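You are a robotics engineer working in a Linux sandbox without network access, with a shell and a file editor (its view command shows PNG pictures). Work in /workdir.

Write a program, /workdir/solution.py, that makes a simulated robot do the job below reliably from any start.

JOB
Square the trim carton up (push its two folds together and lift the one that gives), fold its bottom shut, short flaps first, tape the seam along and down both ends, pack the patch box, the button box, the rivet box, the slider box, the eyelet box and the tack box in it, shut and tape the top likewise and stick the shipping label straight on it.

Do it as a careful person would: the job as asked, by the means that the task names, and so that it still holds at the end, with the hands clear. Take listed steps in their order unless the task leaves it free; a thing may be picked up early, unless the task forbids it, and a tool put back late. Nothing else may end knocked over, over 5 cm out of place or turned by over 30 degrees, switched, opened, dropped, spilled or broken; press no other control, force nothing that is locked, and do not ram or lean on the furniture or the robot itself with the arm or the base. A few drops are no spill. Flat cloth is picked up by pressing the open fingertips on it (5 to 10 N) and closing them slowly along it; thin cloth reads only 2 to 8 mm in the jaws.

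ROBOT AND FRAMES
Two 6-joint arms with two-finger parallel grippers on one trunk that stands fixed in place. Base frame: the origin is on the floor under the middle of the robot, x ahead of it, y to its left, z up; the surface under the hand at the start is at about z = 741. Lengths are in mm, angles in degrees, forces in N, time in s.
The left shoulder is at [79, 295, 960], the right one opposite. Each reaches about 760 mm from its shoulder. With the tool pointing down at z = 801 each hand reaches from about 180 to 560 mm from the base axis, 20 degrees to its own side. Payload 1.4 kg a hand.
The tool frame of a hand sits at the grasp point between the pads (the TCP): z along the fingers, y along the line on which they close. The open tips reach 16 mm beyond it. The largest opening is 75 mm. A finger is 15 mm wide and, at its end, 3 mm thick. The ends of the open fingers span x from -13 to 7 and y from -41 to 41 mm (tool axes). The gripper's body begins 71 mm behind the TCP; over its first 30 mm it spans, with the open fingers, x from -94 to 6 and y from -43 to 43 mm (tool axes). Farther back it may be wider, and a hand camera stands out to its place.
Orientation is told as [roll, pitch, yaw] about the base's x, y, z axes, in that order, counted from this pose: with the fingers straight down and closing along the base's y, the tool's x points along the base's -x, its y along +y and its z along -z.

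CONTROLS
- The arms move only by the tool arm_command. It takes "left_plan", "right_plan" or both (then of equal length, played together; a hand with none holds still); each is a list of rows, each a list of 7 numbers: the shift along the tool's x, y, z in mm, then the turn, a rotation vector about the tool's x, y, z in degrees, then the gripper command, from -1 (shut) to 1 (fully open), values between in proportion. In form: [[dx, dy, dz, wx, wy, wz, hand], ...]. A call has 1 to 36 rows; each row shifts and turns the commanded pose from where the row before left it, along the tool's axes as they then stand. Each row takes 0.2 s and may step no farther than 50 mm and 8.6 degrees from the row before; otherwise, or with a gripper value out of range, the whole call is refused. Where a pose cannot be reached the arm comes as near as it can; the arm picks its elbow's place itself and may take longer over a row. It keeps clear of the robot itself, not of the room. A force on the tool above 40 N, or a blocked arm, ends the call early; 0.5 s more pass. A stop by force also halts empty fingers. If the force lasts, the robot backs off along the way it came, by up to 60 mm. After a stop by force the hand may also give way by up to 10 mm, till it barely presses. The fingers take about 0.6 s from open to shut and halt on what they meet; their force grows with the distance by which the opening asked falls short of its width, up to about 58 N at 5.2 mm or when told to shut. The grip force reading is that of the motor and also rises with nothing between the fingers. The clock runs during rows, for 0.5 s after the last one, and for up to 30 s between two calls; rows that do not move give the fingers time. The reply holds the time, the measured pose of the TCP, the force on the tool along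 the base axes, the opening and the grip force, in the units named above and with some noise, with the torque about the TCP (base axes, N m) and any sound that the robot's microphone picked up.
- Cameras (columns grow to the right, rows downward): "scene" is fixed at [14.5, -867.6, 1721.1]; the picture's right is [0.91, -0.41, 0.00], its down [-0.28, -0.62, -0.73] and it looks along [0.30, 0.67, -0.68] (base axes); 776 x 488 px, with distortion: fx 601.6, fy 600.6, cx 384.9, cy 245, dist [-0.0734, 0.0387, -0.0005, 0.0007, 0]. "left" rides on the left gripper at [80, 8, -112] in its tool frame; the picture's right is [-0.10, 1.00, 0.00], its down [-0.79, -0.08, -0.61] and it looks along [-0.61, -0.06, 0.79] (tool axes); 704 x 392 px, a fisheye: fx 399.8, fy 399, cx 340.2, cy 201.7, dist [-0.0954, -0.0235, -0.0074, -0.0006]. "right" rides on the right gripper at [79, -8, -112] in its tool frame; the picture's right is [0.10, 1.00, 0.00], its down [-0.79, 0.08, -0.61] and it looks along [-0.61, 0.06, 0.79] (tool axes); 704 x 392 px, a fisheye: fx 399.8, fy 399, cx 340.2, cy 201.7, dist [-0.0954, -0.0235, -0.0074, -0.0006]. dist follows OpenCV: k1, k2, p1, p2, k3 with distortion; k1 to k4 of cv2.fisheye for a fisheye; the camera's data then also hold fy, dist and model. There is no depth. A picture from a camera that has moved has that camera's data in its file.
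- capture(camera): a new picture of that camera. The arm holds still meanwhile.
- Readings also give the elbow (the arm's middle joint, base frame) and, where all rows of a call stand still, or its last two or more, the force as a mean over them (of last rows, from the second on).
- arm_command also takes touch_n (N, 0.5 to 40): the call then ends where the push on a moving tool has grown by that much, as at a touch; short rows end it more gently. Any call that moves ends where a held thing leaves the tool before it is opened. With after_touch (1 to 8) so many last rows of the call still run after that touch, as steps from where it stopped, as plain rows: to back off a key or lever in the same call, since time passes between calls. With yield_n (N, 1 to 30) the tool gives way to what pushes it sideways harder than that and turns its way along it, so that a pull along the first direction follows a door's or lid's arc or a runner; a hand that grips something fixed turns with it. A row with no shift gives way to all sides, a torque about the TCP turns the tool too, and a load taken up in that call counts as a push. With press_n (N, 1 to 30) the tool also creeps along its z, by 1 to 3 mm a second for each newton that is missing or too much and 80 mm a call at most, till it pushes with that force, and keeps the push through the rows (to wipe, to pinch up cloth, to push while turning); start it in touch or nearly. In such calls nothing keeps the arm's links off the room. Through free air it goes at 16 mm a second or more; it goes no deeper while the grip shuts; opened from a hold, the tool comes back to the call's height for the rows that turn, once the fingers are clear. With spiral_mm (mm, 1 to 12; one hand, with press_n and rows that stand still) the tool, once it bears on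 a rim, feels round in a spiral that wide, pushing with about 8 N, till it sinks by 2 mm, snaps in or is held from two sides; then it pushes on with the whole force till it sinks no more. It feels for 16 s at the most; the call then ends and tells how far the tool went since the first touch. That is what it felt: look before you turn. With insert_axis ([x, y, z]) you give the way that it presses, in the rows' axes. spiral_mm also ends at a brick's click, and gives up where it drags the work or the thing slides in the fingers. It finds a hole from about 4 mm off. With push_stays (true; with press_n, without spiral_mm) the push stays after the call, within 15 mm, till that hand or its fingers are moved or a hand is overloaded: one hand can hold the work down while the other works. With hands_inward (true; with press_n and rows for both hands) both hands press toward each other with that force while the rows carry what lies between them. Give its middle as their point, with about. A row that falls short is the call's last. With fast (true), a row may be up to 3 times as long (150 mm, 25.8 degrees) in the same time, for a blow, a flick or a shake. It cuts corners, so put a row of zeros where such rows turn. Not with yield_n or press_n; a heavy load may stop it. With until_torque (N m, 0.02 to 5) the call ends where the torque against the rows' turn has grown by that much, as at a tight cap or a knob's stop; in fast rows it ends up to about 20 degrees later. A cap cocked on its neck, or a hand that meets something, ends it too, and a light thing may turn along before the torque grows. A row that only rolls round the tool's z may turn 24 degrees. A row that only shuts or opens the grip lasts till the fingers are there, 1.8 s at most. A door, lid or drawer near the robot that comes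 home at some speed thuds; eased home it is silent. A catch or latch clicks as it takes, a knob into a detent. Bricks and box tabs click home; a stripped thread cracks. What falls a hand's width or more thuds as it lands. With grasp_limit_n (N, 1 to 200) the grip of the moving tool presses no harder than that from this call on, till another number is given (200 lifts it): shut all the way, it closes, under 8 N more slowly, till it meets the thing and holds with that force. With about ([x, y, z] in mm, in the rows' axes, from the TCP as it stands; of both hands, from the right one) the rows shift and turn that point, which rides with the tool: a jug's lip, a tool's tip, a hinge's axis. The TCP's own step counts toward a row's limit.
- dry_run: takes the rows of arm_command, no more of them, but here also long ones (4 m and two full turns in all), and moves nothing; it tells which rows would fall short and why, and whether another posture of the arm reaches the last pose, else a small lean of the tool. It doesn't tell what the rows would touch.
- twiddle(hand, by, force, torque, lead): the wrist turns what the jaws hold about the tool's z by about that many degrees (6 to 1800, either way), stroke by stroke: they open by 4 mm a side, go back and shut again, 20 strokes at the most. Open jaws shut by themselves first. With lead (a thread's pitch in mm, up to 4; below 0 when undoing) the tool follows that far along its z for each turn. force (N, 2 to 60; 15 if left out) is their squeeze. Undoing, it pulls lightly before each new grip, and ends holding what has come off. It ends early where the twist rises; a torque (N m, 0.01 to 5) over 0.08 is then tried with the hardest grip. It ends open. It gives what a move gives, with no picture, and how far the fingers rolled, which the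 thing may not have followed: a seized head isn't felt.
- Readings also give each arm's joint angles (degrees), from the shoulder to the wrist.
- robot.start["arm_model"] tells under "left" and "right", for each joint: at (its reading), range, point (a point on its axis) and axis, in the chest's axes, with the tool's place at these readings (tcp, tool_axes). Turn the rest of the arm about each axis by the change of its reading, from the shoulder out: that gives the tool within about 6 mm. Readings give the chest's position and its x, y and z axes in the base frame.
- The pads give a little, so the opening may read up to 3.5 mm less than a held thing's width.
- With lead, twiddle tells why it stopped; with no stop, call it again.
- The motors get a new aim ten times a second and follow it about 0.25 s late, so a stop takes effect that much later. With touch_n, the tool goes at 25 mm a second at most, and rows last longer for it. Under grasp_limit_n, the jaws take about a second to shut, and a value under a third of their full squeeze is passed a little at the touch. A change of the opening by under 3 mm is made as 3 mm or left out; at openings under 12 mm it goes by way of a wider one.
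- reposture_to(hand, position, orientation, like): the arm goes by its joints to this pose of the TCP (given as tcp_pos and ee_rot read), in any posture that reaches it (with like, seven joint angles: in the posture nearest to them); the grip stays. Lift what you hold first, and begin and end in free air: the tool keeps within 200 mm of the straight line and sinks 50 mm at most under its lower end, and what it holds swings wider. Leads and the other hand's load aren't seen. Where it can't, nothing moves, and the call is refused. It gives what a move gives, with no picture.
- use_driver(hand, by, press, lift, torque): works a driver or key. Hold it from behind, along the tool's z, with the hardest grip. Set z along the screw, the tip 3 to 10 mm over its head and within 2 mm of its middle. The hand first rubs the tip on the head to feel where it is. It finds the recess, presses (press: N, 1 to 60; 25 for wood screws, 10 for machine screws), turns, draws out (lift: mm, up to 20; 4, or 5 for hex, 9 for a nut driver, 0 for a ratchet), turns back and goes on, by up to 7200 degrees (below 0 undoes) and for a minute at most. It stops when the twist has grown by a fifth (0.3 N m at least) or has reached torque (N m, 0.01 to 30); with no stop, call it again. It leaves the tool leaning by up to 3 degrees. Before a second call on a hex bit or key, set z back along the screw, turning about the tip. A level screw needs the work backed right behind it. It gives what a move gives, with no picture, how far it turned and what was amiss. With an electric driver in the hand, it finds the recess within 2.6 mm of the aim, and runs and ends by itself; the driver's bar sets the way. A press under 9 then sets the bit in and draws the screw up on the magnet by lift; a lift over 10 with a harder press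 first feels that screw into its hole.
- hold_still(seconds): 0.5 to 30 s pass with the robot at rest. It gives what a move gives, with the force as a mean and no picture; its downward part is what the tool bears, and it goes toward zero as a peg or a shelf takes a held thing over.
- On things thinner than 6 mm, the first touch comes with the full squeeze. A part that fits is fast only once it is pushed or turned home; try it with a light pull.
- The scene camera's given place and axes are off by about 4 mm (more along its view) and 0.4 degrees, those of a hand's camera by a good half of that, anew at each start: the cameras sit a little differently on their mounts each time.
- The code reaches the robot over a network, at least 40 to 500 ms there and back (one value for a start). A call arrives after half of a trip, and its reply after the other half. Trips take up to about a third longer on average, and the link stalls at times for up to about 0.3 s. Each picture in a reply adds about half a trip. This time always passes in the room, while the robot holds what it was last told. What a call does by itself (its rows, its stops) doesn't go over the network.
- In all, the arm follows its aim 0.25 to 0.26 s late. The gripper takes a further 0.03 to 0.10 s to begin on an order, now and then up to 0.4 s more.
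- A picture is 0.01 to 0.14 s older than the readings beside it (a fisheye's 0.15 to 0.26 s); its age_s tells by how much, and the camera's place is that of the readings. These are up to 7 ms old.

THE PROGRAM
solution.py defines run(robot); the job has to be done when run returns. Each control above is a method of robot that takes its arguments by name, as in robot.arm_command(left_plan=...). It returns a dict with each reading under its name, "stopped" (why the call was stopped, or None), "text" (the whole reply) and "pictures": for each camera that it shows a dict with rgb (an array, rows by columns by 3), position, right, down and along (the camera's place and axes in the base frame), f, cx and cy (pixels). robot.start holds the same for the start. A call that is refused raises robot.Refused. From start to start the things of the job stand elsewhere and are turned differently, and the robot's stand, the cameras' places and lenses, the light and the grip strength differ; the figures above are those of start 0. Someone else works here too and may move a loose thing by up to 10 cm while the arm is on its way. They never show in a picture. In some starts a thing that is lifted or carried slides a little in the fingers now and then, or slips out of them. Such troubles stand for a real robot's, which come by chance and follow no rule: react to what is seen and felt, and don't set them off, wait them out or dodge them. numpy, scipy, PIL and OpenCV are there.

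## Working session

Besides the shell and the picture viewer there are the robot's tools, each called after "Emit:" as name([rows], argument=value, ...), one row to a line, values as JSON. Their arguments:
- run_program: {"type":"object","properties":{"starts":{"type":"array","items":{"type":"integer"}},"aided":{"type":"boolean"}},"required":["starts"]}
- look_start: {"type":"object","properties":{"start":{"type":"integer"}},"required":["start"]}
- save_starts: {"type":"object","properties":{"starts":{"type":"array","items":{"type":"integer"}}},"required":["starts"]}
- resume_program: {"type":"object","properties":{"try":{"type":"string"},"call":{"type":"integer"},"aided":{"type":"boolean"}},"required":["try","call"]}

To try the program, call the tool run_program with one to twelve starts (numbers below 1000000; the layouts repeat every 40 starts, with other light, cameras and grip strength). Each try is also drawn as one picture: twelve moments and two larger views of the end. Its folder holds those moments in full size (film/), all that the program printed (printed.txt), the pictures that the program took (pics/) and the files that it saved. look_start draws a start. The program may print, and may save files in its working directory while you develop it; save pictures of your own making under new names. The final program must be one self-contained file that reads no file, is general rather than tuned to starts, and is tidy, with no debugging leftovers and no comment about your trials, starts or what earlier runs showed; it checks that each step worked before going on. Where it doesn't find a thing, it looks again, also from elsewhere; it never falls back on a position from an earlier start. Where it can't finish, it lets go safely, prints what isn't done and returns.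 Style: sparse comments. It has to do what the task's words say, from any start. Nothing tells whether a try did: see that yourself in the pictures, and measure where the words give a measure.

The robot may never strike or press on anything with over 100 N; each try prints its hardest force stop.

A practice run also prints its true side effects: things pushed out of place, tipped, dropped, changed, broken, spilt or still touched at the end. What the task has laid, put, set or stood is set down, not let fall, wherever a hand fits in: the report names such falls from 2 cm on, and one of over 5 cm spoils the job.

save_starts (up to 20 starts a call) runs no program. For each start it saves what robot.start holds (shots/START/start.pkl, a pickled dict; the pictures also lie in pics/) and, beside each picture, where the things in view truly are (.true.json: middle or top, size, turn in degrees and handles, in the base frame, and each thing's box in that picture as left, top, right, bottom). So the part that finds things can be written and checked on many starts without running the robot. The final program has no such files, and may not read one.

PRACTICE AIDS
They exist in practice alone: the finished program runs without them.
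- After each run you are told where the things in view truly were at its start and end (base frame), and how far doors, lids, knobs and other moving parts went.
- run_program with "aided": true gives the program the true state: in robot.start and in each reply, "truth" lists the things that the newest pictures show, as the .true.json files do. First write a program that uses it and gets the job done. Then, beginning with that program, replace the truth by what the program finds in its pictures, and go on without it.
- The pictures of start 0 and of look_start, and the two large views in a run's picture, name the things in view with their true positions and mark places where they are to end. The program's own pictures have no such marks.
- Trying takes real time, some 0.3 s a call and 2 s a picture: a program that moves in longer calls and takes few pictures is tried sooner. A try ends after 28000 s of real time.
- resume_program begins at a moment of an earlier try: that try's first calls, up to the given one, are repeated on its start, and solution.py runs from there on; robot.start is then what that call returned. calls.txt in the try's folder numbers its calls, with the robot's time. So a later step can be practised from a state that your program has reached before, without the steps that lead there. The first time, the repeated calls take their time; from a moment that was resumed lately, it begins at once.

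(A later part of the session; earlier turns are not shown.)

View /workdir/tmp/m.png

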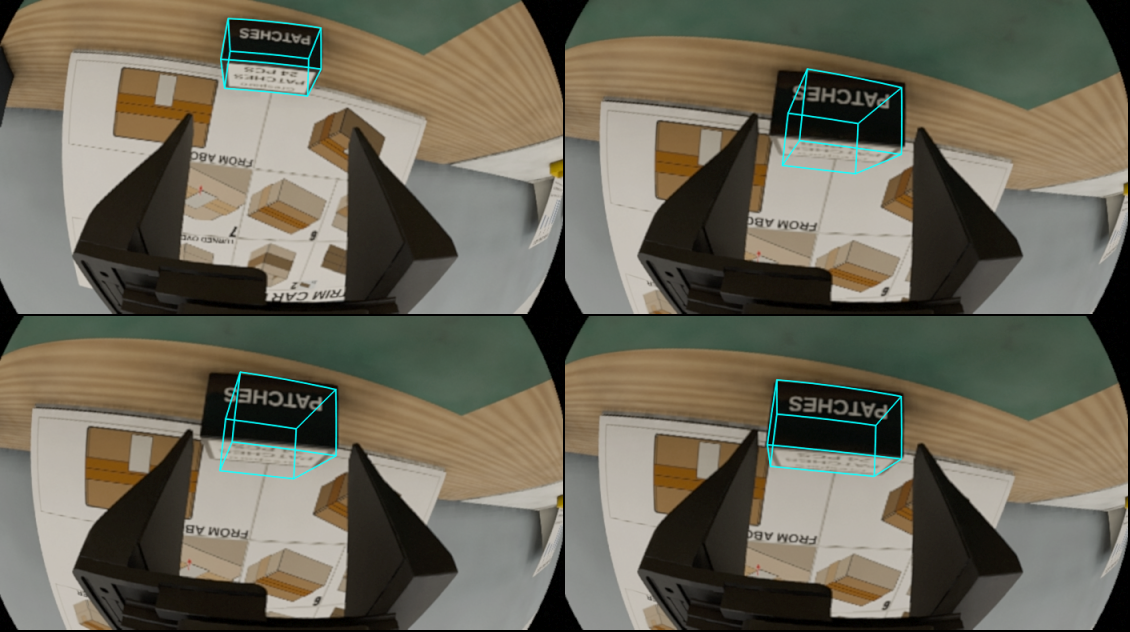

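```bash
cd /workdir && ls runs/114_start30/pics | grep png | tail -14 | tr '\n' ' '; python3 - <<'E'
exec(open('/workdir/tmp/lib.py').read())
fs=['runs/114_start38/pics/%s_left.png'%n for n in (227,251,255)]+sorted(glob.glob('runs/114_start30/pics/*.png'))[-1:]
save('tmp/m.png',[cv2.resize(cv2.imread(f)[...,::-1],None,fx=.8,fy=.8,interpolation=cv2.INTER_AREA) for f in fs],2,0.8)
E
```

```text
446_right.png 450_left.png 454_left.png 455_right.png 458_left.png 462_left.png 463_right.png 466_left.png 471_left.png 472_right.png 475_left.png 479_left.png 480_right.png 483_left.png 
```

View /workdir/tmp/m.png

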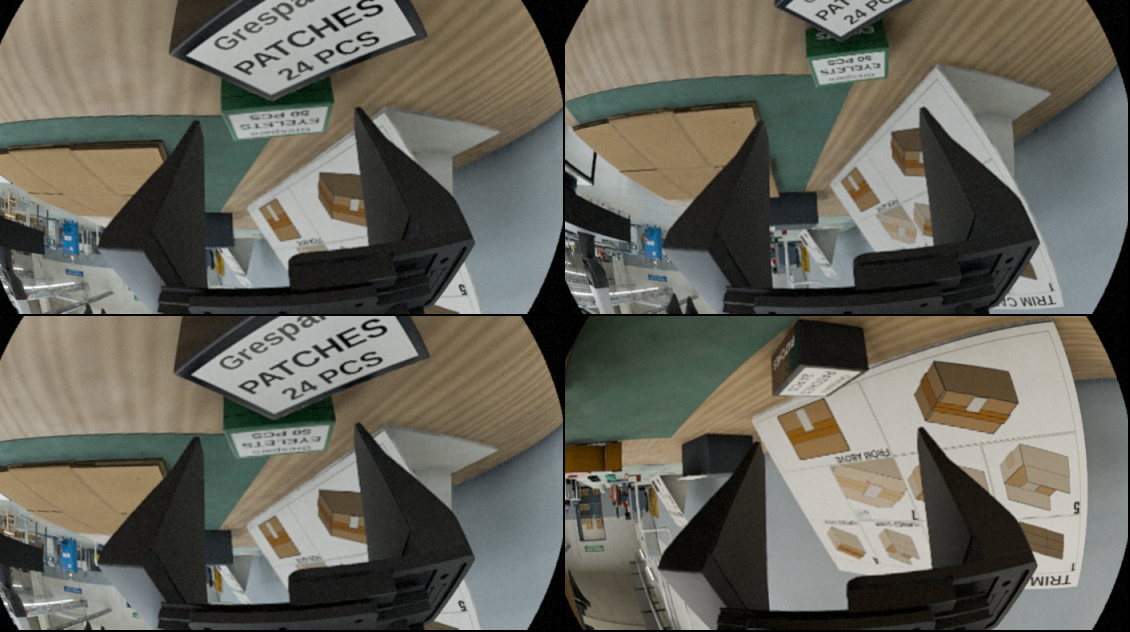

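```bash
cd /workdir/tmp && cat > q2.py <<'E'
exec(open('st.py').read())
for run,n,s,how in (('116:30',103,'right',(0,1,42,0,0)),('116:30',164,'right',(0,1,42,0,0)),('116:36',83,'right',(0,1,42,0,0)),('116:36',91,'right',(0,1,42,15,8))):
    job=jobat(run.replace(':','_start'),n); a=job.arms
    k,vs,(nm,guess)=load(path('%s:%03d'%(run,n),'box')); b=fit_box(vs[0],nm,guess); job.mind_boxes(nm)
    for bb in (guess,b):
        pose=box_grip(bb,*how)
        with a.supposing(OPEN,'table'):
            q=a.kin[s].rough(*pose); print(run,n,I(bb[0]),'ease %d'%a.ease(s,[pose,back(pose,30)]),I(q),'m %d'%a.kin[s].margin(q),nearest(a,s,q,top=1))
    print([ (I(c),I(R[:,0]*100),I(h)) for c,R,h in a.room['leaflet']])
E
python3 q2.py; sed -n '/^class Shape/,/^def square/p' ../src/d_see.py | head -75; sed -n '/^def find_leaflet/,/^$/p' ../src/d_see.py
```

```text
116:30 103 678,-48,759 ease 19 24,75,41,22,98,8 m 36 [(19, 'carton9-cam@528,-81,804')]
116:30 103 693,-47,749 ease -5 23,88,17,34,98,9 m 11 [(9, 'carton9-cam@543,-78,794')]
[('885,-30,832', '55,-4,83', '165,215,73')]
116:30 164 680,-37,759 ease 12 25,78,34,26,98,9 m 29 [(19, 'carton9-cam@530,-70,804')]
class Shape:
    """What a thing should look like: points on its edges, points of a known paint, and the sheets that hide them."""

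    def __init__(self, centre, R, spacing, sheets=(), source=None):
        self.centre, self.R, self.spacing, self.sheets, self.source = V(*centre), R, spacing, list(sheets), source
        self.rows = np.zeros((0, 8))

    def row(self, length):
        n = max(1, round(length / self.spacing))
        return (np.arange(n) + 0.5) / n * 2 - 1

    def dots(self, points, paint, weight=1.0, along=(0, 0, 0)):
        """Points of a paint, or with none, points on an edge that runs along."""
        rows = np.column_stack([points, np.broadcast_to(along, points.shape), np.tile([LAYER.get(paint, -1), weight], (len(points), 1))])
        self.rows = np.vstack([self.rows, rows])

    def outline(self, sheet, weight=1.0, paint=None):
        centre, R, half = sheet
        for i, way in itertools.product((0, 1), (1, -1)):
            self.dots(centre + R[:, i] * half[i] * way + np.outer(self.row(2 * half[1 - i]), R[:, 1 - i] * half[1 - i]), paint, weight, R[:, 1 - i])

    def fill(self, sheet, paint, weight=1.0, wider=1.5):
        centre, R, half = sheet
        grid = np.array(list(itertools.product(*(self.row(2 * h / wider) * h for h in half[:2]))))
        self.dots(centre + grid @ R[:, :2].T, paint, weight)

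    def moved(self, shift, angle):
        T, centre = rz(angle), self.centre + shift
        out = Shape(centre, T @ self.R, self.spacing, [(centre + T @ (c - self.centre), T @ R, half) for c, R, half in self.sheets], self.source)
        out.rows = np.column_stack([centre + (self.rows[:, :3] - self.centre) @ T.T, self.rows[:, 3:6] @ T.T, self.rows[:, 6:]])
        return out

    def probes(self, view):
        """The points that a picture can show, with the map to look each up in, and its weight."""
        rows = self.rows[~hidden(view.p, self.rows[:, :3], self.sheets)] if self.sheets else self.rows
        uv = view.project(rows[:, :3])
        du, dv = (view.project(rows[:, :3] + rows[:, 3:6]) - uv).T
        edge, angle, weights = rows[:, 6] < 0, np.arctan2(dv, du), rows[:, 7].copy()
        # Points that crowd in the picture, as on edges that fall on each other, count as one.
        places = np.column_stack([uv / 10, np.cos(2 * angle) * 2 * edge, np.sin(2 * angle) * 2 * edge])
        for layer in np.unique(rows[:, 6]):
            alike = rows[:, 6] == layer
            weights[alike] /= np.maximum(1 - cdist(places[alike], places[alike]), 0).sum(1)
        return rows[:, :3], np.where(edge, np.round(angle / math.pi * BINS) % BINS, rows[:, 6]), weights

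    def scores(self, views, level=1, shifts=((0, 0, 0),), turns=(0,)):
        """The evidence for the shape, turned about the upright (rows) and shifted (columns)."""
        total = np.zeros((len(turns), len(shifts)))
        for view in views:
            points, layers, weights = self.probes(view)
            moves = np.float32(shifts @ view.R)[:, None]
            for k, angle in enumerate(turns if len(points) else ()):
                local = np.float32(((points - self.centre) @ rz(angle).T + self.centre - view.p) @ view.R)
                total[k] += evidence(view, level, local + moves, layers) @ weights
        return total

    def support(self, views):
        """The mean evidence for the edges in sight, that for the paints, and the share of all points that is in sight."""
        rows = [(evidence(view, 1, ((points - view.p) @ view.R)[None], layers)[0], layers >= BINS, weights,
                 evidence(view, 1, ((points - view.p) @ view.R)[None], LAYER["any"])[0] > 0.5)
                for view in views for points, layers, weights in [self.probes(view)]]
        found, paint, weights, seen = map(np.concatenate, zip(*rows))
        return *(found[k] @ weights[k] / (np.abs(weights[k]).sum() + 1e-9) for k in (seen & ~paint, seen & paint)), seen.sum() / len(self.rows)

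    def settled(self, views, steps):
        """The score and the shape after small level moves toward more evidence; steps of over 2 mm go by the coarse maps."""
        shape, radius = self, np.linalg.norm(self.rows[:, :2] - self.centre[:2], axis=1).mean()
        for step in steps:
            shifts, turns = square(2, 1) * step, np.arange(-2, 3) * step * 45 / radius
            scores = shape.scores(views, int(step <= 2), shifts, turns)
            i, j = np.unravel_index(scores.argmax(), scores.shape)
            shape = shape.moved(shifts[j], turns[i])
        return scores.max(), shape


def find_leaflet(views):
    """A block that covers the leaflet, which leans back at the rear of the table."""
    foot, slope, half = V(0, 0, TABLE), turn(EY, -56.5), V(155, 211, 0)
    sheet, shape = block(foot + slope[:, 0] * half[0], half, slope), Shape(foot, np.eye(3), 30)
    shape.outline(sheet)
    shape.outline(block(sheet[0], half - 12, slope), 0.5, "white")
    shape.fill(sheet, "wood", -0.2, 2)
    shifts = np.array([(x, y, 0) for x in range(540, 830, 9) for y in range(-260, 260, 12)], float)
    shape = locate([shape], views[::2], shifts, np.arange(-20, 21, 5), 4, (5, 2.5, 1.5))
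    note("leaflet %s %.0f" % (I(shape.centre), heading(shape.R[:, 0])))
    return block(shape.centre + shape.R @ slope @ V(half[0], 0, -70), half + V(10, 4, 73), shape.R @ slope) if sure(shape, views, 0.1, 0.1) else None
Traceback (most recent call last):
  File "/workdir/tmp/q2.py", line 8, in <module>
    q=a.kin[s].rough(*pose); print(run,n,I(bb[0]),'ease %d'%a.ease(s,[pose,back(pose,30)]),I(q),'m %d'%a.kin[s].margin(q),nearest(a,s,q,top=1))
                                                                                           ~^^^
  File "/workdir/tmp/lib.py", line 33, in I
    def I(v): return ",".join("%d" % round(x) for x in np.ravel(v))
                     ~~~~~~~~^^^^^^^^^^^^^^^^^^^^^^^^^^^^^^^^^^^^^^
  File "/workdir/tmp/lib.py", line 33, in <genexpr>
    def I(v): return ",".join("%d" % round(x) for x in np.ravel(v))
                                     ~~~~~^^^
TypeError: type NoneType doesn't define __round__ method
```

```bash
cd /workdir/tmp && ls ../runs/*/see_*_box.pkl | wc -l; ls -d ../runs/*/see_*_box.pkl | cut -d/ -f3 | cut -d_ -f1 | uniq -c | tr '\n' ' '; cat > rb.py <<'E'
exec(open('st.py').read())
def new(view, name, guess, screens=(), share=0.25):
    shapes = [box_shape(name, guess[0], rz(yaw) @ guess[1], "pale") for yaw in (-15, 0, 15)]
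    shapes = [shape.moved(EZ * min(0, guess[0][2] - shape.centre[2]), 0) for shape in shapes]
    for shape in shapes: shape.sheets += screens
    shape = close_up(shapes, view, 20, (-5, 0, 5))
    if shape.support([view])[1] < 0.7:
        shape = close_up([shape, box_about(name, True, [view], guess[0], "pale")], view, 5, (-2, 0, 2))
    centre, R, half = box_of(name, shape)
    if sure(shape, [view], 0.1, 0.08 if is_tipped((centre, R, half)) else 0.2, share) or sure(shape, [view], 0.03, 0.6, share):
        return centre, R if R[:, 0] @ guess[1][:, 0] > 0 else R @ rz(180), half
    return None
def err(b,t):
    if b is None: return None
    return np.r_[(b[0]-V(*t['centre']))@b[1], wrap(heading(b[1][:,0])-t['yaw'],180), is_tipped(b)]
out=[]
runs=sorted({f.split('/')[-2] for f in glob.glob('../runs/1[01]*/see_*_box.pkl')})[::-1]
for run in runs[int(sys.argv[1])::2]:
    S=states(run)
    for f in sorted(glob.glob('../runs/%s/see_*_box.pkl'%run)):
        k,vs,(nm,guess)=load(f); v=vs[0]; t=v.truth.get(nm)
        if not t: continue
        d=pickle.loads(base64.b64decode(S[v.n]['job']))[0]; B=d['boxes'][1]
        scr=[x for n,b in B.items() if n!=nm and norm(b[0]-guess[0])<150 for x in faces(b)]
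        hid=hidden(v.p,np.array([guess[0]+guess[1]@(guess[2]*V(i,j,k)) for i in (1,0,-1) for j in (1,0,-1) for k in (1,-.5)]),scr).mean() if scr else 0
        if hid==0 and guess[0][2]>TABLE+guess[2][2]-4: continue
        out.append((name(f),hid,err(fit_box(v,nm,guess),t),err(new(v,nm,guess),t),err(new(v,nm,guess,scr),t) if hid else 0))
pickle.dump(out,open('rb%s.pkl'%sys.argv[1],'wb'))
E
export OMP_NUM_THREADS=1; (timeout 560 python3 rb.py 0 & timeout 560 python3 rb.py 1; wait); python3 - <<'E'
import pickle,numpy as np
o=pickle.load(open('rb0.pkl','rb'))+pickle.load(open('rb1.pkl','rb')); print(len(o), sum(x[1]>0 for x in o))
I=lambda v: "None" if v is None else ",".join("%d"%round(x) for x in np.ravel(v))
for n,h,a,b,c in o:
    if not h: c=b
    if any(x is None for x in (a,b,c)) and not all(x is None for x in (a,b,c)) or a is not None and b is not None and c is not None and max(np.abs(a-b).max(),np.abs(a-c).max())>2.5: print(n,"%.2f"%h,I(a),I(b),I(c))
E
```

```text
3113
     14 056      25 057      43 058      67 059      34 060      10 068      43 076     310 081      52 082     152 083     257 088     274 090       8 091     288 092     384 094       4 095     287 096      19 099       9 100     291 101     280 107     117 113     145 116 123 2
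116:30:115 0.00 None -1,-6,-8,1,0 -1,-6,-8,1,0
116:30:141 0.00 None -1,-6,-9,2,0 -1,-6,-9,2,0
116:30:176 0.00 -3,-7,-7,-6,0 -2,-6,-7,0,0 -2,-6,-7,0,0
107:130:387 0.00 1,0,-4,0,0 -2,0,-5,0,0 -2,0,-5,0,0
101:89:089 0.00 4,0,-5,1,0 0,0,-8,0,0 0,0,-8,0,0
101:100:462 0.00 -4,6,-4,2,0 1,0,-7,0,0 1,0,-7,0,0
101:92:109 0.00 -8,-2,-7,2,0 -10,-2,-7,9,0 -10,-2,-7,9,0
101:101:118 0.00 -2,3,-8,0,0 2,3,-10,0,0 2,3,-10,0,0
```

```bash
cd /workdir && python3 - <<'E'
exec(open('tmp/ed.py').read())
sub('src/d_see.py','''    shape = close_up([box_shape(name, guess[0], rz(yaw) @ guess[1], "pale") for yaw in (-15, 0, 15)], view, 20, (-5, 0, 5))
''','''    shape = box_shape(name, *guess[:2], "pale")
    shape = close_up([shape.moved(np.minimum(guess[0] - shape.centre, 0), yaw) for yaw in (-15, 0, 15)], view, 20, (-5, 0, 5))
''')
sub('src/h_boxes.py','''    def grasp(self, s, name, how):
        """Shuts a hand on a box; returns the box's pose in the hand."""
        arms, box, self.handled = self.arms, self.boxes[name], name
        self.mind_boxes()
        self.park(OTHER[s])
        arms.travel(grip=OPEN, still=2, **{s: back(box_grip(box, *how), 85)})
        for others, ahead in ((self.neighbours([name]), 30), ((), 0)):
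            guess, box = box, self.see_box(s, name, box, others)
            self.mind_boxes(name)
            pose = box_grip(box, *how)
            with arms.supposing(OPEN, "table"):
                room = arms.ease(s, [pose, back(pose, 30)])
''','''    def see_box_again(self, s, name, guess, afar):
        """From very near, a neighbour may hide the box; the hand then draws back for the look."""
        with suppress(Failed):
            return self.see_box(s, name, guess)
        near = self.arms.cmd[s]
        self.arms.go(**{s: [afar] * 3})
        box = self.see_box(s, name, guess)
        self.arms.go(step=20, **{s: near})
        return box

    def grasp(self, s, name, how):
        """Shuts a hand on a box; returns the box's pose in the hand."""
        arms, box, self.handled = self.arms, self.boxes[name], name
        afar = back(box_grip(box, *how), 85)
        self.mind_boxes()
        self.park(OTHER[s])
        arms.travel(grip=OPEN, still=2, **{s: afar})
        for ahead in (30, 0):
            guess, box = box, self.see_box(s, name, box, self.neighbours([name])) if ahead else self.see_box_again(s, name, box, afar)
            self.mind_boxes(name)
            pose = box_grip(box, *how)
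            with arms.supposing(OPEN, "table"):
                room = arms.ease(s, [pose, back(pose, 30)])
            self.leeway[name] += 8 * (room < 0)
''')
sub('src/h_boxes.py','''        arms.holds[s], self.taken_at[s] = width - abs(how[3]) / 3, pose
''','''        arms.holds[s], self.taken_at[s], self.leeway[name] = width - abs(how[3]) / 3, pose, 0
''')
sub('src/h_boxes.py','''    def free_grips(self, box):''','''    def free_grips(self, box, leeway):''')
sub('src/h_boxes.py','''approach(box_grip(box, *how)), 5) > 6)''','''approach(box_grip(box, *how)), 5) > 6 + leeway)''')
sub('src/h_boxes.py','''    def plan_nudge(self, box):''','''    def plan_nudge(self, box, leeway):''')
sub('src/h_boxes.py','''if any(self.free_grips(shifted(box, way * (far - 10))))), 1)''','''if any(self.free_grips(shifted(box, way * (far - 10)), leeway))), 1)''')
sub('src/h_boxes.py','''self.plan_nudge(guess)''','''self.plan_nudge(guess, self.leeway[name])''')
sub('src/h_boxes.py','''self.free_grips(box), 5))''','''self.free_grips(box, self.leeway[name]), 5))''')
sub('src/h_boxes.py','''        """Moves one of these boxes, or else one that is in their way; tells whether it could."""
        return self.shift_one(names) or any(map(self.nudge, names)) or self.shift_one(self.neighbours(names))
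''','''        """Moves one of these boxes, or else one that is in their way, at a pinch with tighter grips; tells whether it could."""
        if self.shift_one(names) or any(map(self.nudge, names)) or self.shift_one(self.neighbours(names)):
            return True
        tight = [name for name in names if self.leeway[name]]
        self.leeway.update(dict.fromkeys(tight, 0))
        return bool(tight) and self.free(tight)
''')
sub('src/h_boxes.py','''            if room < 6:
                if not self.free([name]):''','''            if room < 6 + self.leeway[name]:
                if not self.free([name]):''')
sub('src/f_job.py','''        self.boxes, self.taken_at = {}, {}
''','''        self.boxes, self.taken_at, self.leeway = {}, {}, dict.fromkeys(BOXES, 0)
''')
sub('src/z_run.py','tries=7','tries=10')
E
W=110 ./lg.sh 116 39 "^#296 roller" "^#350" | grep -E "roll |KEY|bare|watch" | cut -c1-100; python3 tmp/vc.py end $(ls runs/116_start39/see_*_end.pkl | head -6 | sed 's/.*see_/116:39:/;s/_end.pkl//'); grep -n "def bare_end" -A22 src/d_see.py
```

```text
#298 roll (-155, -49, -3) at -155,2,-53 F 0,0,0 w 21.9 lean -4
#299 roll (-138, -49, -3, 2) at -131,5,-52 F 2,0,0 w 21.9 lean -5
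#300 roll (-136, -49, -3, 5) at -136,6,-52 F 5,-1,-1 w 21.9 lean -5
#301 roll (-136, -39, -3, 5, 1) at -135,1,-38 F 5,-1,1 w 21.9 lean -4
#302 roll (-136, -28, -3, 5, 1) at -135,2,-25 F 5,-1,0 w 21.9 lean -4
#303 roll (-136, -14, -2, 5, 1) at -135,-2,-13 F 5,-1,0 w 21.9 lean -3
#304 roll (-136, -6, -1, 1.5, 1) at -130,-6,-10 F 1,1,2 w 21.9 lean -3
#305 roll (-135, 10, 1, 1, 0) at -123,-3,6 F 0,1,1 w 21.9 lean -2
#306 roll (-122, 13, 3, 1, -2) at -120,1,10 F 1,0,-2 w 21.9 lean 2
#307 roll (-115, 17, 3, 1, -2) at -106,-2,12 F 1,1,-1 w 21.9 lean 1
#308 roll (-103, 12, 4, 1, -7) at -92,4,12 F 1,0,-8 w 21.9 lean 2
#309 roll (-80, 12, 6, 1, -8) at -76,1,12 F 1,0,-8 w 21.9 lean 5
#310 roll (-48, 12, 7, 1, -10) at -50,0,13 F 1,0,-10 w 21.9 lean 7
#312 roll (-10, 12, 9, 1, -8) at -7,-2,12 F 1,0,-8 w 21.9 lean 8
#313 roll (30, 12, 15, 1, -7) at 35,-2,12 F 1,0,-7 w 21.9 lean 14
#314 roll (65, 12, 24, 1, -7) at 70,1,12 F 0,0,-7 w 21.9 lean 23
#315 roll (92, 12, 33, 1, -6) at 96,3,10 F 0,-1,-6 w 21.9 lean 32
#316 roll (108, 12, 40, 0, -5) at 106,4,9 F 0,0,-4 w 21.9 lean 40
#317 roll (124, 10, 47, 0, -2) at 123,-2,8 F 0,0,0 w 21.9 lean 46
#318 roll (136, -4, 51) at 138,-9,5 F 0,1,0 w 21.9 lean 50
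#319 roll (136, -22, 52) at 140,-6,-17 F 0,1,0 w 21.9 lean 50
#320 roll (134, -22, 52, -2) at 140,-4,-22 F -1,2,1 w 21.9 lean 50
#321 roll (134, -24, 52, -5, -1) at 126,13,-26 F -3,1,1 w 21.9 lean 53
#322 roll (134, -35, 51, -6, -2) at 119,17,-30 F -5,-2,-2 w 21.9 lean 54
#323 roll (134, -46, 47, -6, -2) at 121,9,-44 F -7,-3,-3 w 21.9 lean 51
  KEY #324 heard snap
#324 roll (134, -46, 42, -4, -1) at 123,3,-51 F -4,-3,-2 w 21.9 lean 45
#325 roll (134, -46, 38) at 134,-18,-49 F 0,1,1 w 21.9 lean 38
#326 roll (155, -46, 38) at 154,-11,-46 F 1,2,2 w 21.9 lean 38
#327 roll (170, -36, 38) at 170,-5,-33 F 1,2,1 w 21.9 lean 38
#343 watch C 432,-61,878 yaw 76 up 0,0,100 sh 88 fl 90,103,90,102|0,0,0,0 e 0,-1,0 -0.4 sh 0 fl 0,7,
#346 bare 0.25 sup 39,39,21,1
#352 watch C 432,-60,878 yaw 76 up 0,0,100 sh 88 fl 90,103,90,102|0,0,0,0 e 1,-1,0 -0.3 sh 0 fl 0,7,
#360 watch C 428,-58,878 yaw 52 up 0,0,100 sh 87 fl 90,103,90,102|0,0,0,0 e 1,-1,0 -0.2 sh -0 fl 0,7
#375 roll (-155, -49, -3) at -155,1,-56 F 0,1,1 w 21.9 lean -4
#376 roll (-138, -49, -3, 2) at -133,3,-52 F 2,0,0 w 21.9 lean -5
#377 roll (-136, -49, -3, 5) at -137,4,-51 F 4,0,0 w 21.9 lean -5
#378 roll (-136, -39, -3, 5, 1) at -137,3,-35 F 5,-1,0 w 21.9 lean -4
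#379 roll (-136, -28, -3, 5, 1) at -137,2,-21 F 5,-1,-1 w 21.9 lean -4
#380 roll (-136, -14, -2, 5, 1) at -138,1,-16 F 5,-1,0 w 21.9 lean -3
#381 roll (-136, -6, -1, 1.5, 1) at -132,-4,-11 F 1,0,1 w 21.9 lean -3
#382 roll (-135, 10, 1, 1, 0) at -125,-5,1 F 1,1,1 w 21.9 lean -1
#383 roll (-122, 13, 3, 1, -2) at -112,1,7 F 1,0,-2 w 21.9 lean 1
#384 roll (-115, 17, 3, 1, -2) at -99,1,8 F 0,1,-1 w 21.9 lean -0
#385 roll (-103, 12, 4, 1, -7) at -90,4,8 F 1,0,-7 w 21.9 lean 1
#386 roll (-80, 12, 6, 1, -8) at -74,-1,8 F 1,0,-8 w 21.9 lean 4
#387 roll (-48, 12, 7, 1, -10) at -48,-1,8 F 1,0,-10 w 21.9 lean 6
#389 roll (-10, 12, 9, 1, -8) at -10,-1,8 F 1,0,-8 w 21.9 lean 8
#390 roll (30, 12, 15, 1, -7) at 33,-1,8 F 1,1,-6 w 21.9 lean 13
#391 roll (65, 12, 24, 1, -7) at 69,1,8 F 1,0,-7 w 21.9 lean 23
#392 roll (92, 12, 33, 1, -6) at 96,2,7 F 0,0,-6 w 21.9 lean 32
#393 roll (108, 12, 40, 0, -5) at 105,4,6 F 0,0,-3 w 21.9 lean 39
#394 roll (124, 10, 47, 0, -2) at 128,-5,2 F 0,1,0 w 21.9 lean 45
#395 roll (136, -4, 51) at 138,-6,-1 F 0,1,1 w 21.9 lean 49
#396 roll (136, -22, 52) at 137,-4,-21 F 1,1,1 w 21.9 lean 51
#397 roll (134, -22, 52, -2) at 135,-1,-23 F -1,2,1 w 21.9 lean 51
#398 roll (134, -24, 52, -5, -1) at 121,14,-26 F -3,1,0 w 21.9 lean 54
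#399 roll (134, -35, 51, -6, -2) at 111,18,-34 F -4,-1,-1 w 21.9 lean 55
#400 roll (134, -46, 47, -6, -2) at 115,10,-53 F -5,-2,-1 w 21.9 lean 51
  KEY #401 heard snap
#401 roll (134, -46, 42, -4, -1) at 117,1,-58 F -3,-1,0 w 21.9 lean 46
#402 roll (134, -46, 38) at 134,-23,-52 F 1,1,1 w 21.9 lean 39
#403 roll (155, -46, 38) at 154,-13,-52 F 1,3,2 w 21.9 lean 38
#404 roll (170, -36, 38) at 168,-5,-43 F 2,3,3 w 21.9 lean 38
#420 watch C 445,-62,878 yaw 74 up 0,0,100 sh 88 fl 90,103,89,102|0,0,0,0 e 0,-1,0 -0.2 sh 0 fl 0,7,
#423 bare 0.25 sup 39,39,30,0
#429 watch C 446,-61,878 yaw 74 up 0,0,100 sh 88 fl 90,103,89,102|0,0,0,0 e 1,-1,0 -0.2 sh 0 fl 0,7,
#437 watch C 426,-57,878 yaw 53 up 0,0,100 sh 88 fl 90,103,90,102|0,0,0,0 e 0,-1,0 -0.5 sh 0 fl 0,7,
#451 roll (-155, -49, -3) at -154,2,-55 F 0,0,1 w 21.9 lean -4
#452 roll (-138, -49, -3, 2) at -133,6,-52 F 2,0,0 w 21.9 lean -5
#453 roll (-136, -49, -3, 5) at -137,6,-52 F 5,-1,-1 w 21.9 lean -5
#454 roll (-136, -39, -3, 5, 1) at -137,-1,-35 F 5,0,0 w 21.9 lean -4
#455 roll (-136, -28, -3, 5, 1) at -137,-1,-25 F 5,-1,0 w 21.9 lean -4
#456 roll (-136, -14, -2, 5, 1) at -137,0,-16 F 4,0,0 w 21.9 lean -4
#457 roll (-136, -6, -1, 1.5, 1) at -132,-3,-10 F 1,0,1 w 21.9 lean -3
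#458 roll (-135, 10, 1, 1, 0) at -125,-5,2 F 0,2,1 w 21.9 lean -2
#459 roll (-122, 13, 3, 1, -2) at -104,2,8 F 0,1,-2 w 21.9 lean -1
#460 roll (-110, 12, 4, 1, -7) at -95,5,9 F 1,0,-7 w 21.9 lean 1
#461 roll (-80, 12, 6, 1, -8) at -73,0,8 F 1,0,-8 w 21.9 lean 4
#462 roll (-48, 12, 7, 1, -10) at -46,0,8 F 1,0,-10 w 21.9 lean 6
#464 roll (-10, 12, 9, 1, -8) at -6,-2,8 F 1,1,-7 w 21.9 lean 8
#465 roll (30, 12, 15, 1, -7) at 34,0,9 F 1,0,-7 w 21.9 lean 14
#466 roll (65, 12, 24, 1, -7) at 70,1,8 F 0,0,-7 w 21.9 lean 23
#467 roll (92, 12, 33, 1, -6) at 98,2,8 F 0,-1,-6 w 21.9 lean 31
#468 roll (108, 12, 40, 0, -5) at 106,2,7 F 0,0,-3 w 21.9 lean 39
#469 roll (124, 10, 47, 0, -2) at 131,-5,3 F 0,0,0 w 21.9 lean 45
#470 roll (136, -4, 51) at 140,-7,0 F 0,0,0 w 21.9 lean 49
#471 roll (136, -22, 52) at 139,-2,-18 F 0,0,0 w 21.9 lean 51
#472 roll (134, -22, 52, -2) at 137,-1,-22 F -2,0,0 w 21.9 lean 51
#473 roll (134, -24, 52, -5, -1) at 124,14,-25 F -4,-1,-1 w 21.9 lean 54
#474 roll (134, -35, 51, -6, -2) at 112,18,-35 F -5,-2,-2 w 21.9 lean 55
#475 roll (134, -46, 47, -6, -2) at 114,11,-50 F -6,-3,-3 w 21.9 lean 52
  KEY #476 heard snap
#476 roll (134, -46, 42, -4, -1) at 118,1,-59 F -4,-2,-1 w 21.9 lean 46
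#477 roll (134, -46, 38) at 135,-24,-53 F 0,1,0 w 21.9 lean 38
#478 roll (155, -46, 38) at 156,-15,-52 F 1,3,2 w 21.9 lean 38
#479 roll (170, -36, 38) at 170,-4,-44 F 1,2,2 w 21.9 lean 38
#495 watch C 444,-60,878 yaw 77 up 0,0,100 sh 88 fl 90,103,90,102|0,0,0,0 e 0,-2,0 -0.4 sh 0 fl 0,7,
#498 bare 0.25 sup 39,39,24,0
#506 watch C 424,-26,878 yaw 36 up 0,0,100 sh 88 fl 90,103,90,102|0,0,0,0 e 0,-1,0 -0.3 sh 0 fl 0,7,
#514 watch C 438,-2,878 yaw 2 up 0,0,100 sh 88 fl 90,103,90,102|0,0,0,0 e 0,-1,1 -0.5 sh 0 fl 0,7,0,
#522 watch C 415,-1,830 yaw 1 up 0,100,0 sh 87 fl 90,103,90,102|0,0,0,0 e 1,-1,1 -0.2 sh -0 fl 0,9,0
#530 watch C 376,14,794 yaw -0 up 0,0,-100 sh 87 fl 90,103,90,102|0,0,0,0 e 1,-2,1 -0.3 sh -0 fl 0,0
#541 watch C 388,30,794 yaw -15 up 0,0,100 sh 93 fl 0,0,0,0|90,103,90,102 e 0,-1,1 0.0 sh 0 fl 0,-1,
#677 watch C 388,30,794 yaw -15 up 0,0,100 sh 93 fl 0,0,0,0|90,103,90,102 e 0,-1,1 0.2 sh 1 fl 0,-1,
#711 watch C 386,23,794 yaw -15 up 0,0,100 sh 92 fl 0,96,0,98|90,103,90,102 e 0,-1,1 0.0 sh -0 fl 0,
#722 watch C 420,-53,794 yaw 52 up 0,0,100 sh 92 fl 0,96,0,98|90,103,90,102 e 0,0,1 0.3 sh -0 fl 0,0
#750 watch C 420,-54,794 yaw 51 up 0,0,100 sh 92 fl 51,96,53,98|90,103,90,102 e 0,-1,1 -0.2 sh -0 fl
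#765 roll (-155, -49, -3) at -152,2,-57 F 0,1,1 w 21.9 lean -4
#766 roll (-138, -49, -3, 2) at -133,1,-50 F 2,1,0 w 21.9 lean -4
#767 roll (-136, -49, -3, 5) at -136,2,-49 F 4,1,0 w 21.9 lean -4
#768 roll (-136, -39, -3, 5, 1) at -136,2,-42 F 4,1,2 w 21.9 lean -4
#769 roll (-136, -28, -3, 5, 1) at -135,-1,-28 F 4,1,2 w 21.9 lean -4
#770 roll (-136, -14, -2, 5, 1) at -135,-4,-12 F 4,2,2 w 21.9 lean -3
#771 roll (-136, -6, -1, 1.5, 1) at -128,-6,0 F 1,2,1 w 21.9 lean -3
#772 roll (-135, 10, 1, 1, 0) at -118,2,10 F 0,2,1 w 21.9 lean -2
#773 roll (-122, 13, 3, 1, -2) at -103,6,11 F 0,1,-1 w 21.9 lean -1
#774 roll (-110, 12, 4, 1, -7) at -95,4,12 F 1,0,-7 w 21.9 lean 1
#775 roll (-80, 12, 6, 1, -8) at -71,1,12 F 1,0,-7 w 21.9 lean 4
#776 roll (-48, 12, 7, 1, -10) at -46,0,12 F 1,1,-9 w 21.9 lean 6
#778 roll (-10, 12, 9, 1, -8) at -5,-1,12 F 1,1,-7 w 21.9 lean 8
#779 roll (30, 12, 15, 1, -7) at 36,-1,12 F 1,1,-5 w 21.9 lean 13
#780 roll (65, 12, 24, 1, -7) at 71,1,11 F 1,1,-6 w 21.9 lean 22
#781 roll (92, 12, 33, 1, -6) at 96,2,10 F 1,1,-4 w 21.9 lean 32
#782 roll (108, 12, 40, 0, -5) at 105,5,9 F 1,1,-3 w 21.9 lean 40
#783 roll (124, 10, 47, 0, -2) at 126,-4,8 F 0,1,0 w 21.9 lean 46
#784 roll (136, -4, 51) at 136,-6,2 F 1,1,1 w 21.9 lean 50
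#785 roll (136, -22, 52) at 141,-9,-13 F 0,1,1 w 21.9 lean 50
#786 roll (134, -22, 52, -2) at 140,-4,-18 F -1,1,1 w 21.9 lean 50
#787 roll (134, -24, 52, -5, -1) at 143,1,-24 F -4,1,0 w 21.9 lean 51
#788 roll (134, -35, 51, -6, -2) at 144,5,-35 F -6,0,-2 w 21.9 lean 50
#789 roll (134, -46, 47, -6, -2) at 145,5,-54 F -6,0,-1 w 21.9 lean 47
#790 roll (134, -46, 42, -4, -1) at 143,2,-54 F -4,0,0 w 21.9 lean 41
  KEY #791 heard snap
#791 roll (134, -46, 38, -4, -1) at 145,2,-52 F -4,-1,-1 w 21.9 lean 38
#792 roll (134, -46, 34) at 144,-9,-46 F 0,1,1 w 21.9 lean 33
#793 roll (155, -46, 34) at 154,0,-45 F 1,2,2 w 21.9 lean 34
#794 roll (170, -36, 34) at 168,-2,-32 F 1,3,1 w 21.9 lean 34
#807 watch C 420,-55,794 yaw 51 up 0,0,100 sh 92 fl 90,96,90,98|90,103,90,102 e 0,-2,1 -0.5 sh -0 fl
#810 bare 0.0 sup 38,38,38,37
#813 bare 0.0 sup 0,0,28,30
#834 watch C 424,-24,794 yaw 37 up 0,0,100 sh 93 fl 90,96,90,98|90,103,90,102 e 2,-2,1 -0.1 sh 1 fl 
#842 watch C 421,6,794 yaw -15 up 0,0,100 sh 92 fl 90,96,90,98|90,103,90,102 e 0,1,1 -0.2 sh -0 fl 0
#888 watch C 420,3,794 yaw -15 up 0,0,100 sh 94 fl 90,96,90,98|90,103,90,102 e 0,-2,1 -0.2 sh 2 fl 0
267:def bare_end(view, carton, out):
268-    """The share of an end wall's middle that is seen to lack tape, which is richer in colour than the card beside it."""
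269-    points = np.array([[carton.top() + out * (LONG + BOARD) - EZ * down + carton.across * aside for aside in (-42, -12, -5, 5, 12, 42)]
270-                       for down in (23, 30, 37, 44)])
271-    rich = hsv(view.sample(points, blur(view.rgb, 1.5)) * view.gain)[1]
272-    seen = (evidence(view, 1, (points - view.p) @ view.R, LAYER["any"]) > 0.5).all(1)
273-    note("   support %s" % I(100 * (np.median(rich[:, 1:-1], 1) - rich[:, [0, -1]].min(1)) * seen))
274-    return (np.median(rich[:, 1:-1], 1) - rich[:, [0, -1]].min(1) < 0.1)[seen].sum() / max(1, seen.sum())
275-
276-
277-def find_flat_carton(views):
278-    near = sorted(views, key=lambda view: -len([p for p in square(150, 75) + V(420, -50, TABLE) if showing([view], p)]))[:6]
279-    flat = Carton(V(0, 0, 0), lying(0), 2).rested((420, -50), lying(0))
280-    shapes = [carton_shape(flat, 25).moved(0, yaw) for yaw in range(-48, 49, 16)]
281-    shape = locate(shapes, near, square(200, 8), (-6, -2, 2, 6), 8, (3, 2))
282-    shape = carton_shape(carton_of(shape)).settled(views, (1.5, 0.7))[1]
283-    return carton_of(shape) if sure(shape, views, 0.1, -0.2) else None
284-
285-
286-# ---------------------------------------------------------------- seeing the other things
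287-
288-def painted(views, paint, spots, radius=0):
289-    """Roughly the share of the pictures that show a paint on the near side of each spot; steep views count most."""
```

View /workdir/tmp/m.png

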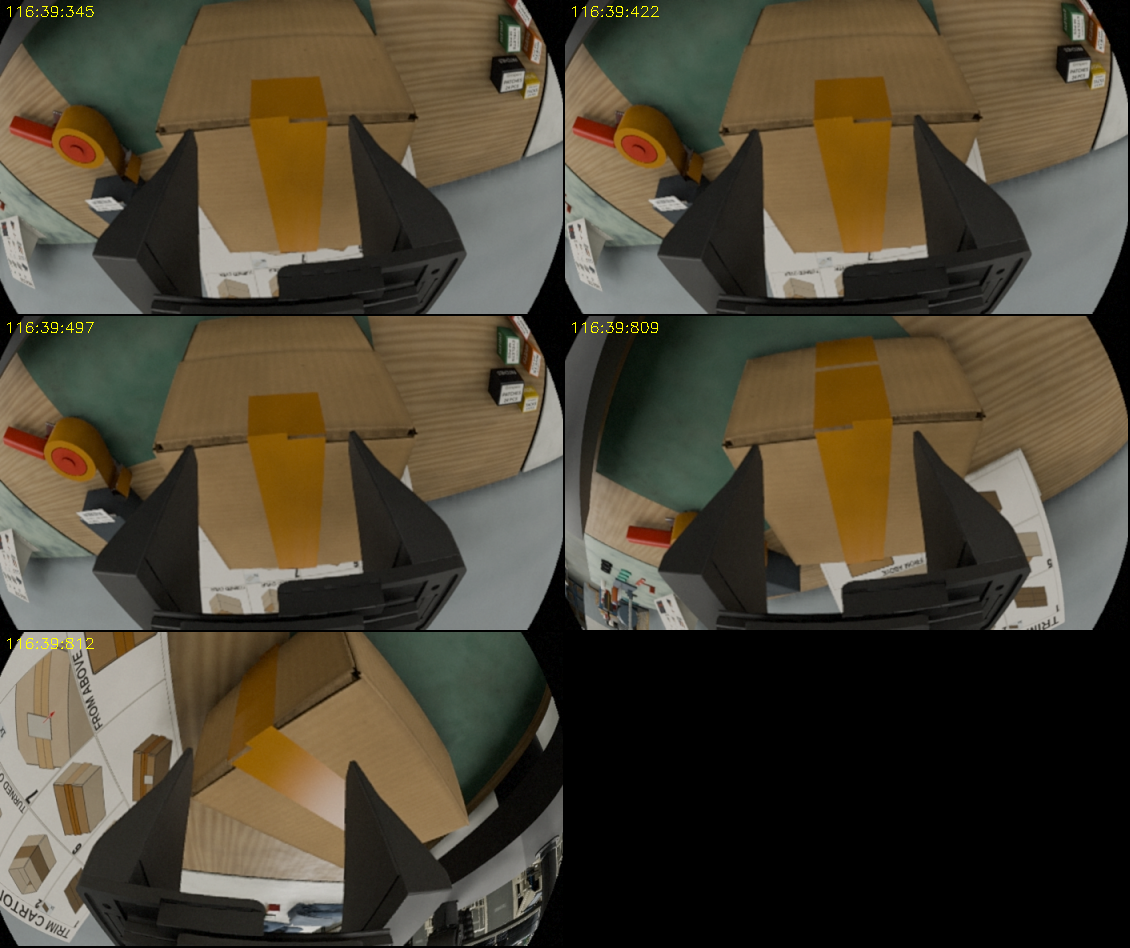

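```bash
cd /workdir && cat > tmp/ty.py <<'E'
import glob,re,sys
out=[]
for f in sorted(glob.glob('runs/%s_start*/log.txt'%sys.argv[1])):
    t=open(f).read()
    for m in re.finditer(r'roll \(134, -35, 51, -6, -2\) at (\S+) .*?watch C (\S+) yaw (\S+)(.*?)(?:==|TROUBLE)',t,re.S):
        if int(m[2].split(',')[2])>850: out.append((int(m[3]),f.split('/')[1].replace('_start',':'),m[1],re.findall(r'bare \S+ sup (\S+)',m[4])[:1]))
out.sort(); print(len(out),[o[0] for o in out]); print(*out[-12:],sep='\n'); print(*out[:3],sep='\n')
E
python3 tmp/ty.py '[01][019]*'
```

```text
75 [54, 54, 54, 54, 54, 55, 55, 55, 55, 55, 55, 55, 55, 55, 55, 55, 55, 55, 55, 55, 56, 56, 56, 56, 56, 56, 56, 56, 56, 56, 56, 56, 56, 56, 56, 56, 56, 56, 56, 56, 56, 57, 57, 57, 57, 57, 57, 57, 57, 57, 57, 57, 57, 57, 57, 57, 57, 58, 58, 58, 58, 58, 58, 59, 59, 60, 60, 60, 60, 61, 61, 63, 74, 76, 77]
(59, '092:29', '130,10,-35', [])
(59, '113:175', '130,7,-29', ['36,35,35,34'])
(60, '094:55', '120,11,-36', ['37,37,34,34'])
(60, '101:109', '126,10,-37', [])
(60, '101:88', '123,13,-36', ['37,37,36,35'])
(60, '107:124', '129,10,-34', ['37,36,36,37'])
(61, '094:29', '131,10,-37', ['38,37,35,0'])
(61, '094:29', '138,9,-33', ['1,37,35,36'])
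(63, '113:135', '129,9,-28', ['38,37,37,37'])
(74, '116:39', '111,18,-34', ['39,39,30,0'])
(76, '116:39', '119,17,-30', ['39,39,21,1'])
(77, '116:39', '112,18,-35', ['39,39,24,0'])
(54, '090:18', '133,6,-39', ['35,35,35,34'])
(54, '092:24', '131,7,-36', ['40,39,38,38'])
(54, '094:26', '136,5,-37', ['38,36,37,37'])
```

```bash
cd /workdir && python3 - <<'E'
exec(open('tmp/ed.py').read())
sub('src/e_grips.py','''        seam = self.carton.seam
        ahead,''','''        """A push on the near end is aimed at the left fingertips, or it would swing the carton about them."""
        seam, aside = self.carton.seam, self.carton.across * 0.3 * min(push, 0)
        ahead,''')
sub('src/e_grips.py','''G), seam * push + EZ * lift, self.roller)''','''G), seam * push + aside + EZ * lift, self.roller)''')
E
cat > t4.py <<'E'
def run(robot):
    job = mkjob(robot)
    play(job, 7, 7)
E
NOMOCK=1 python3 mk.py t4.py 116_start39 s6
```

```text
resume 116_start39 283
```

Emit:
resume_program(try="116_start39", call=283, aided=true)

```text
start 39: the program ran to its end; ended at 955 s after 134 calls; force stops 0; side effects: none; picture: runs/118_start39/film.png
truly, at the start (base frame, mm): trim carton middle [255.0, -91.0, 743.0], turned -88.0 degrees; patch box middle [512.0, 267.0, 758.0], turned 82.0 degrees; trim carton inside top [210.0, -92.0, 829.0], turned -88.0 degrees; button box middle [392.0, 184.0, 757.0], turned 165.0 degrees; rivet box middle [283.0, 253.0, 755.0], turned -18.0 degrees; slider box middle [418.0, 277.0, 755.0], turned 45.0 degrees; eyelet box middle [535.0, 26.0, 754.0], turned -47.0 degrees; tack box middle [497.0, 112.0, 754.0], turned -152.0 degrees; shipping label middle [517.0, -452.0, 815.0], turned -97.0 degrees; trim carton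 front top flap middle [349.0, -88.0, 743.0], turned to 0.0 degrees (shut 90.0, open 0.0); trim carton left wall middle [254.0, -56.0, 750.0], turned to 2.0 degrees (shut 90.0, open 0.0); trim carton left top flap middle [344.0, -53.0, 750.0], turned to 0.0 degrees (shut 90.0, open 0.0); trim carton back wall middle [259.0, -261.0, 753.0], turned to 178.0 degrees (shut 90.0, open 0.0); trim carton back top flap middle [353.0, -258.0, 753.0], turned to 0.0 degrees (shut 90.0, open 0.0); trim carton front bottom flap middle [161.0, -93.0, 743.0], turned to 0.0 degrees (shut 90.0, open 0.0); trim carton left bottom flap middle [164.0, -58.0, 750.0], turned to 0.0 degrees (shut 90.0, open 0.0)
truly, at the end (base frame, mm): trim carton middle [407.0, -137.0, 877.0], turned -19.0 degrees; patch box middle [491.0, 301.0, 758.0], turned 90.0 degrees; trim carton inside top [435.0, -55.0, 922.0], turned -19.0 degrees; button box middle [330.0, 419.0, 757.0], turned -105.0 degrees; rivet box middle [430.0, 380.0, 755.0], turned -14.0 degrees; slider box middle [348.0, 333.0, 755.0], turned 49.0 degrees; eyelet box middle [408.0, 300.0, 754.0], turned 1.0 degrees; tack box middle [533.0, 383.0, 754.0], turned 91.0 degrees; shipping label middle [517.0, -452.0, 815.0], turned -97.0 degrees; trim carton left bottom flap middle [363.0, -32.0, 920.0], turned to 95.8 degrees (shut 90.0, open 0.0); trim carton front bottom flap middle [421.0, -96.0, 928.0], turned to 90.4 degrees (shut 90.0, open 0.0); trim carton left wall middle [323.0, -17.0, 877.0], turned to 87.7 degrees (shut 90.0, open 0.0); trim carton back bottom flap middle [455.0, -16.0, 928.0], turned to 90.5 degrees (shut 90.0, open 0.0); trim carton back wall middle [469.0, 25.0, 877.0], turned to 92.3 degrees (shut 90.0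, open 0.0); trim carton right bottom flap middle [514.0, -80.0, 918.0], turned to 98.4 degrees (shut 90.0, open 0.0); trim carton left top flap middle [324.0, -17.0, 788.0], turned to 1.2 degrees (shut 90.0, open 0.0)
truly, parts that move: trim carton front top flap turns from 90 (shut) to 0 (open) degrees: 0 at the start, 0 to 4.6 on the way, 0.1 at the end; trim carton left wall turns from 90 (shut) to 0 (open) degrees: 2 at the start, 2 to 135 on the way, 87.7 at the end; trim carton left top flap turns from 90 (shut) to 0 (open) degrees: 0 at the start, 0 to 1.6 on the way, 1.2 at the end; trim carton back wall turns from 90 (shut) to 0 (open) degrees: 178 at the start, 45 to 178 on the way, 92.3 at the end; trim carton back top flap turns from 90 (shut) to 0 (open) degrees: 0 at the start, 0 to 1.8 on the way, 1 at the end; trim carton front bottom flap turns from 90 (shut) to 0 (open) degrees: 0 at the start, -0.5 to 90.5 on the way, 90.4 at the end; trim carton left bottom flap turns from 90 (shut) to 0 (open) degrees: 0 at the start, 0 to 161.1 on the way, 95.8 at the end; trim carton right top flap turns from 90 (shut) to 0 (open) degrees: -0 at the start, -0 to -0 on the way, -0 at the end
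```

```bash
cd /workdir && d=$(ls -d runs/*_start39 | tail -1); grep -E "roll \(1[3-7][0-9], -|KEY|bare|watch|==|TROUBLE|roller" $d/log.txt | cut -c1-100
```

```text
#295 roller 0,-1,6 sup 94
#317 roll (136, -4, 51) at 138,-8,5 F 0,0,0 w 21.9 lean 50
#318 roll (136, -22, 52) at 141,-7,-18 F 0,1,0 w 21.9 lean 50
#319 roll (134, -22, 52, -2) at 140,-4,-22 F -1,1,1 w 21.9 lean 50
#320 roll (134, -24, 52, -5, -1) at 134,3,-25 F -3,1,0 w 21.9 lean 52
#321 roll (134, -35, 51, -6, -2) at 132,6,-32 F -4,-1,-1 w 21.9 lean 52
#322 roll (134, -46, 47, -6, -2) at 133,3,-46 F -5,-1,-2 w 21.9 lean 48
  KEY #323 heard snap
#323 roll (134, -46, 42, -4, -1) at 132,0,-47 F -3,0,-1 w 21.9 lean 43
#324 roll (134, -46, 38) at 136,-4,-47 F 1,1,1 w 21.9 lean 38
#325 roll (155, -46, 38) at 155,-4,-41 F 1,2,0 w 21.9 lean 37
#326 roll (170, -36, 38) at 170,1,-31 F 0,1,0 w 21.9 lean 37
#339 watch C 418,-58,878 yaw 62 up 0,0,100 sh 88 fl 90,103,90,102|0,0,0,0 e 0,-1,0 -0.4 sh 0 fl 0,7,
#342 bare 0.25 sup 38,36,33,1
#342 TROUBLE the tape does not hold along the seam and down both ends tape:1988 sup 38,36,33,1
#348 watch C 419,-59,878 yaw 62 up 0,0,100 sh 88 fl 90,103,90,102|0,0,0,0 e 0,-2,0 -0.6 sh 0 fl 0,7,
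#356 watch C 426,-55,878 yaw 53 up 0,0,100 sh 87 fl 90,103,90,102|0,0,0,0 e 0,-1,0 -0.1 sh -0 fl 0,7
#368 roller 0,-2,5 sup 94
#392 roll (136, -4, 51) at 138,-6,0 F 0,1,0 w 21.9 lean 50
#393 roll (136, -22, 52) at 139,-3,-19 F 0,1,0 w 21.9 lean 51
#394 roll (134, -22, 52, -2) at 137,-5,-22 F -1,2,1 w 21.9 lean 51
#395 roll (134, -24, 52, -5, -1) at 129,6,-26 F -2,1,1 w 21.9 lean 53
#396 roll (134, -35, 51, -6, -2) at 127,8,-30 F -4,-1,-1 w 21.9 lean 52
#397 roll (134, -46, 47, -6, -2) at 121,7,-46 F -4,-1,-1 w 21.9 lean 50
  KEY #398 heard snap
#398 roll (134, -46, 42, -4, -1) at 122,3,-48 F -2,0,0 w 21.9 lean 45
#399 roll (134, -46, 38) at 134,-10,-47 F 1,1,1 w 21.9 lean 38
#400 roll (155, -46, 38) at 153,-6,-43 F 1,2,1 w 21.9 lean 38
#401 roll (170, -36, 38) at 168,-4,-32 F 1,2,1 w 21.9 lean 38
#414 watch C 438,-58,878 yaw 70 up 0,0,100 sh 88 fl 90,103,88,102|0,0,0,0 e 0,-2,0 -1.6 sh 0 fl 0,7,
#417 bare 0.0 sup 39,38,0,0
== 7 tape the bottom: call 417, t=954 (real 431)
```

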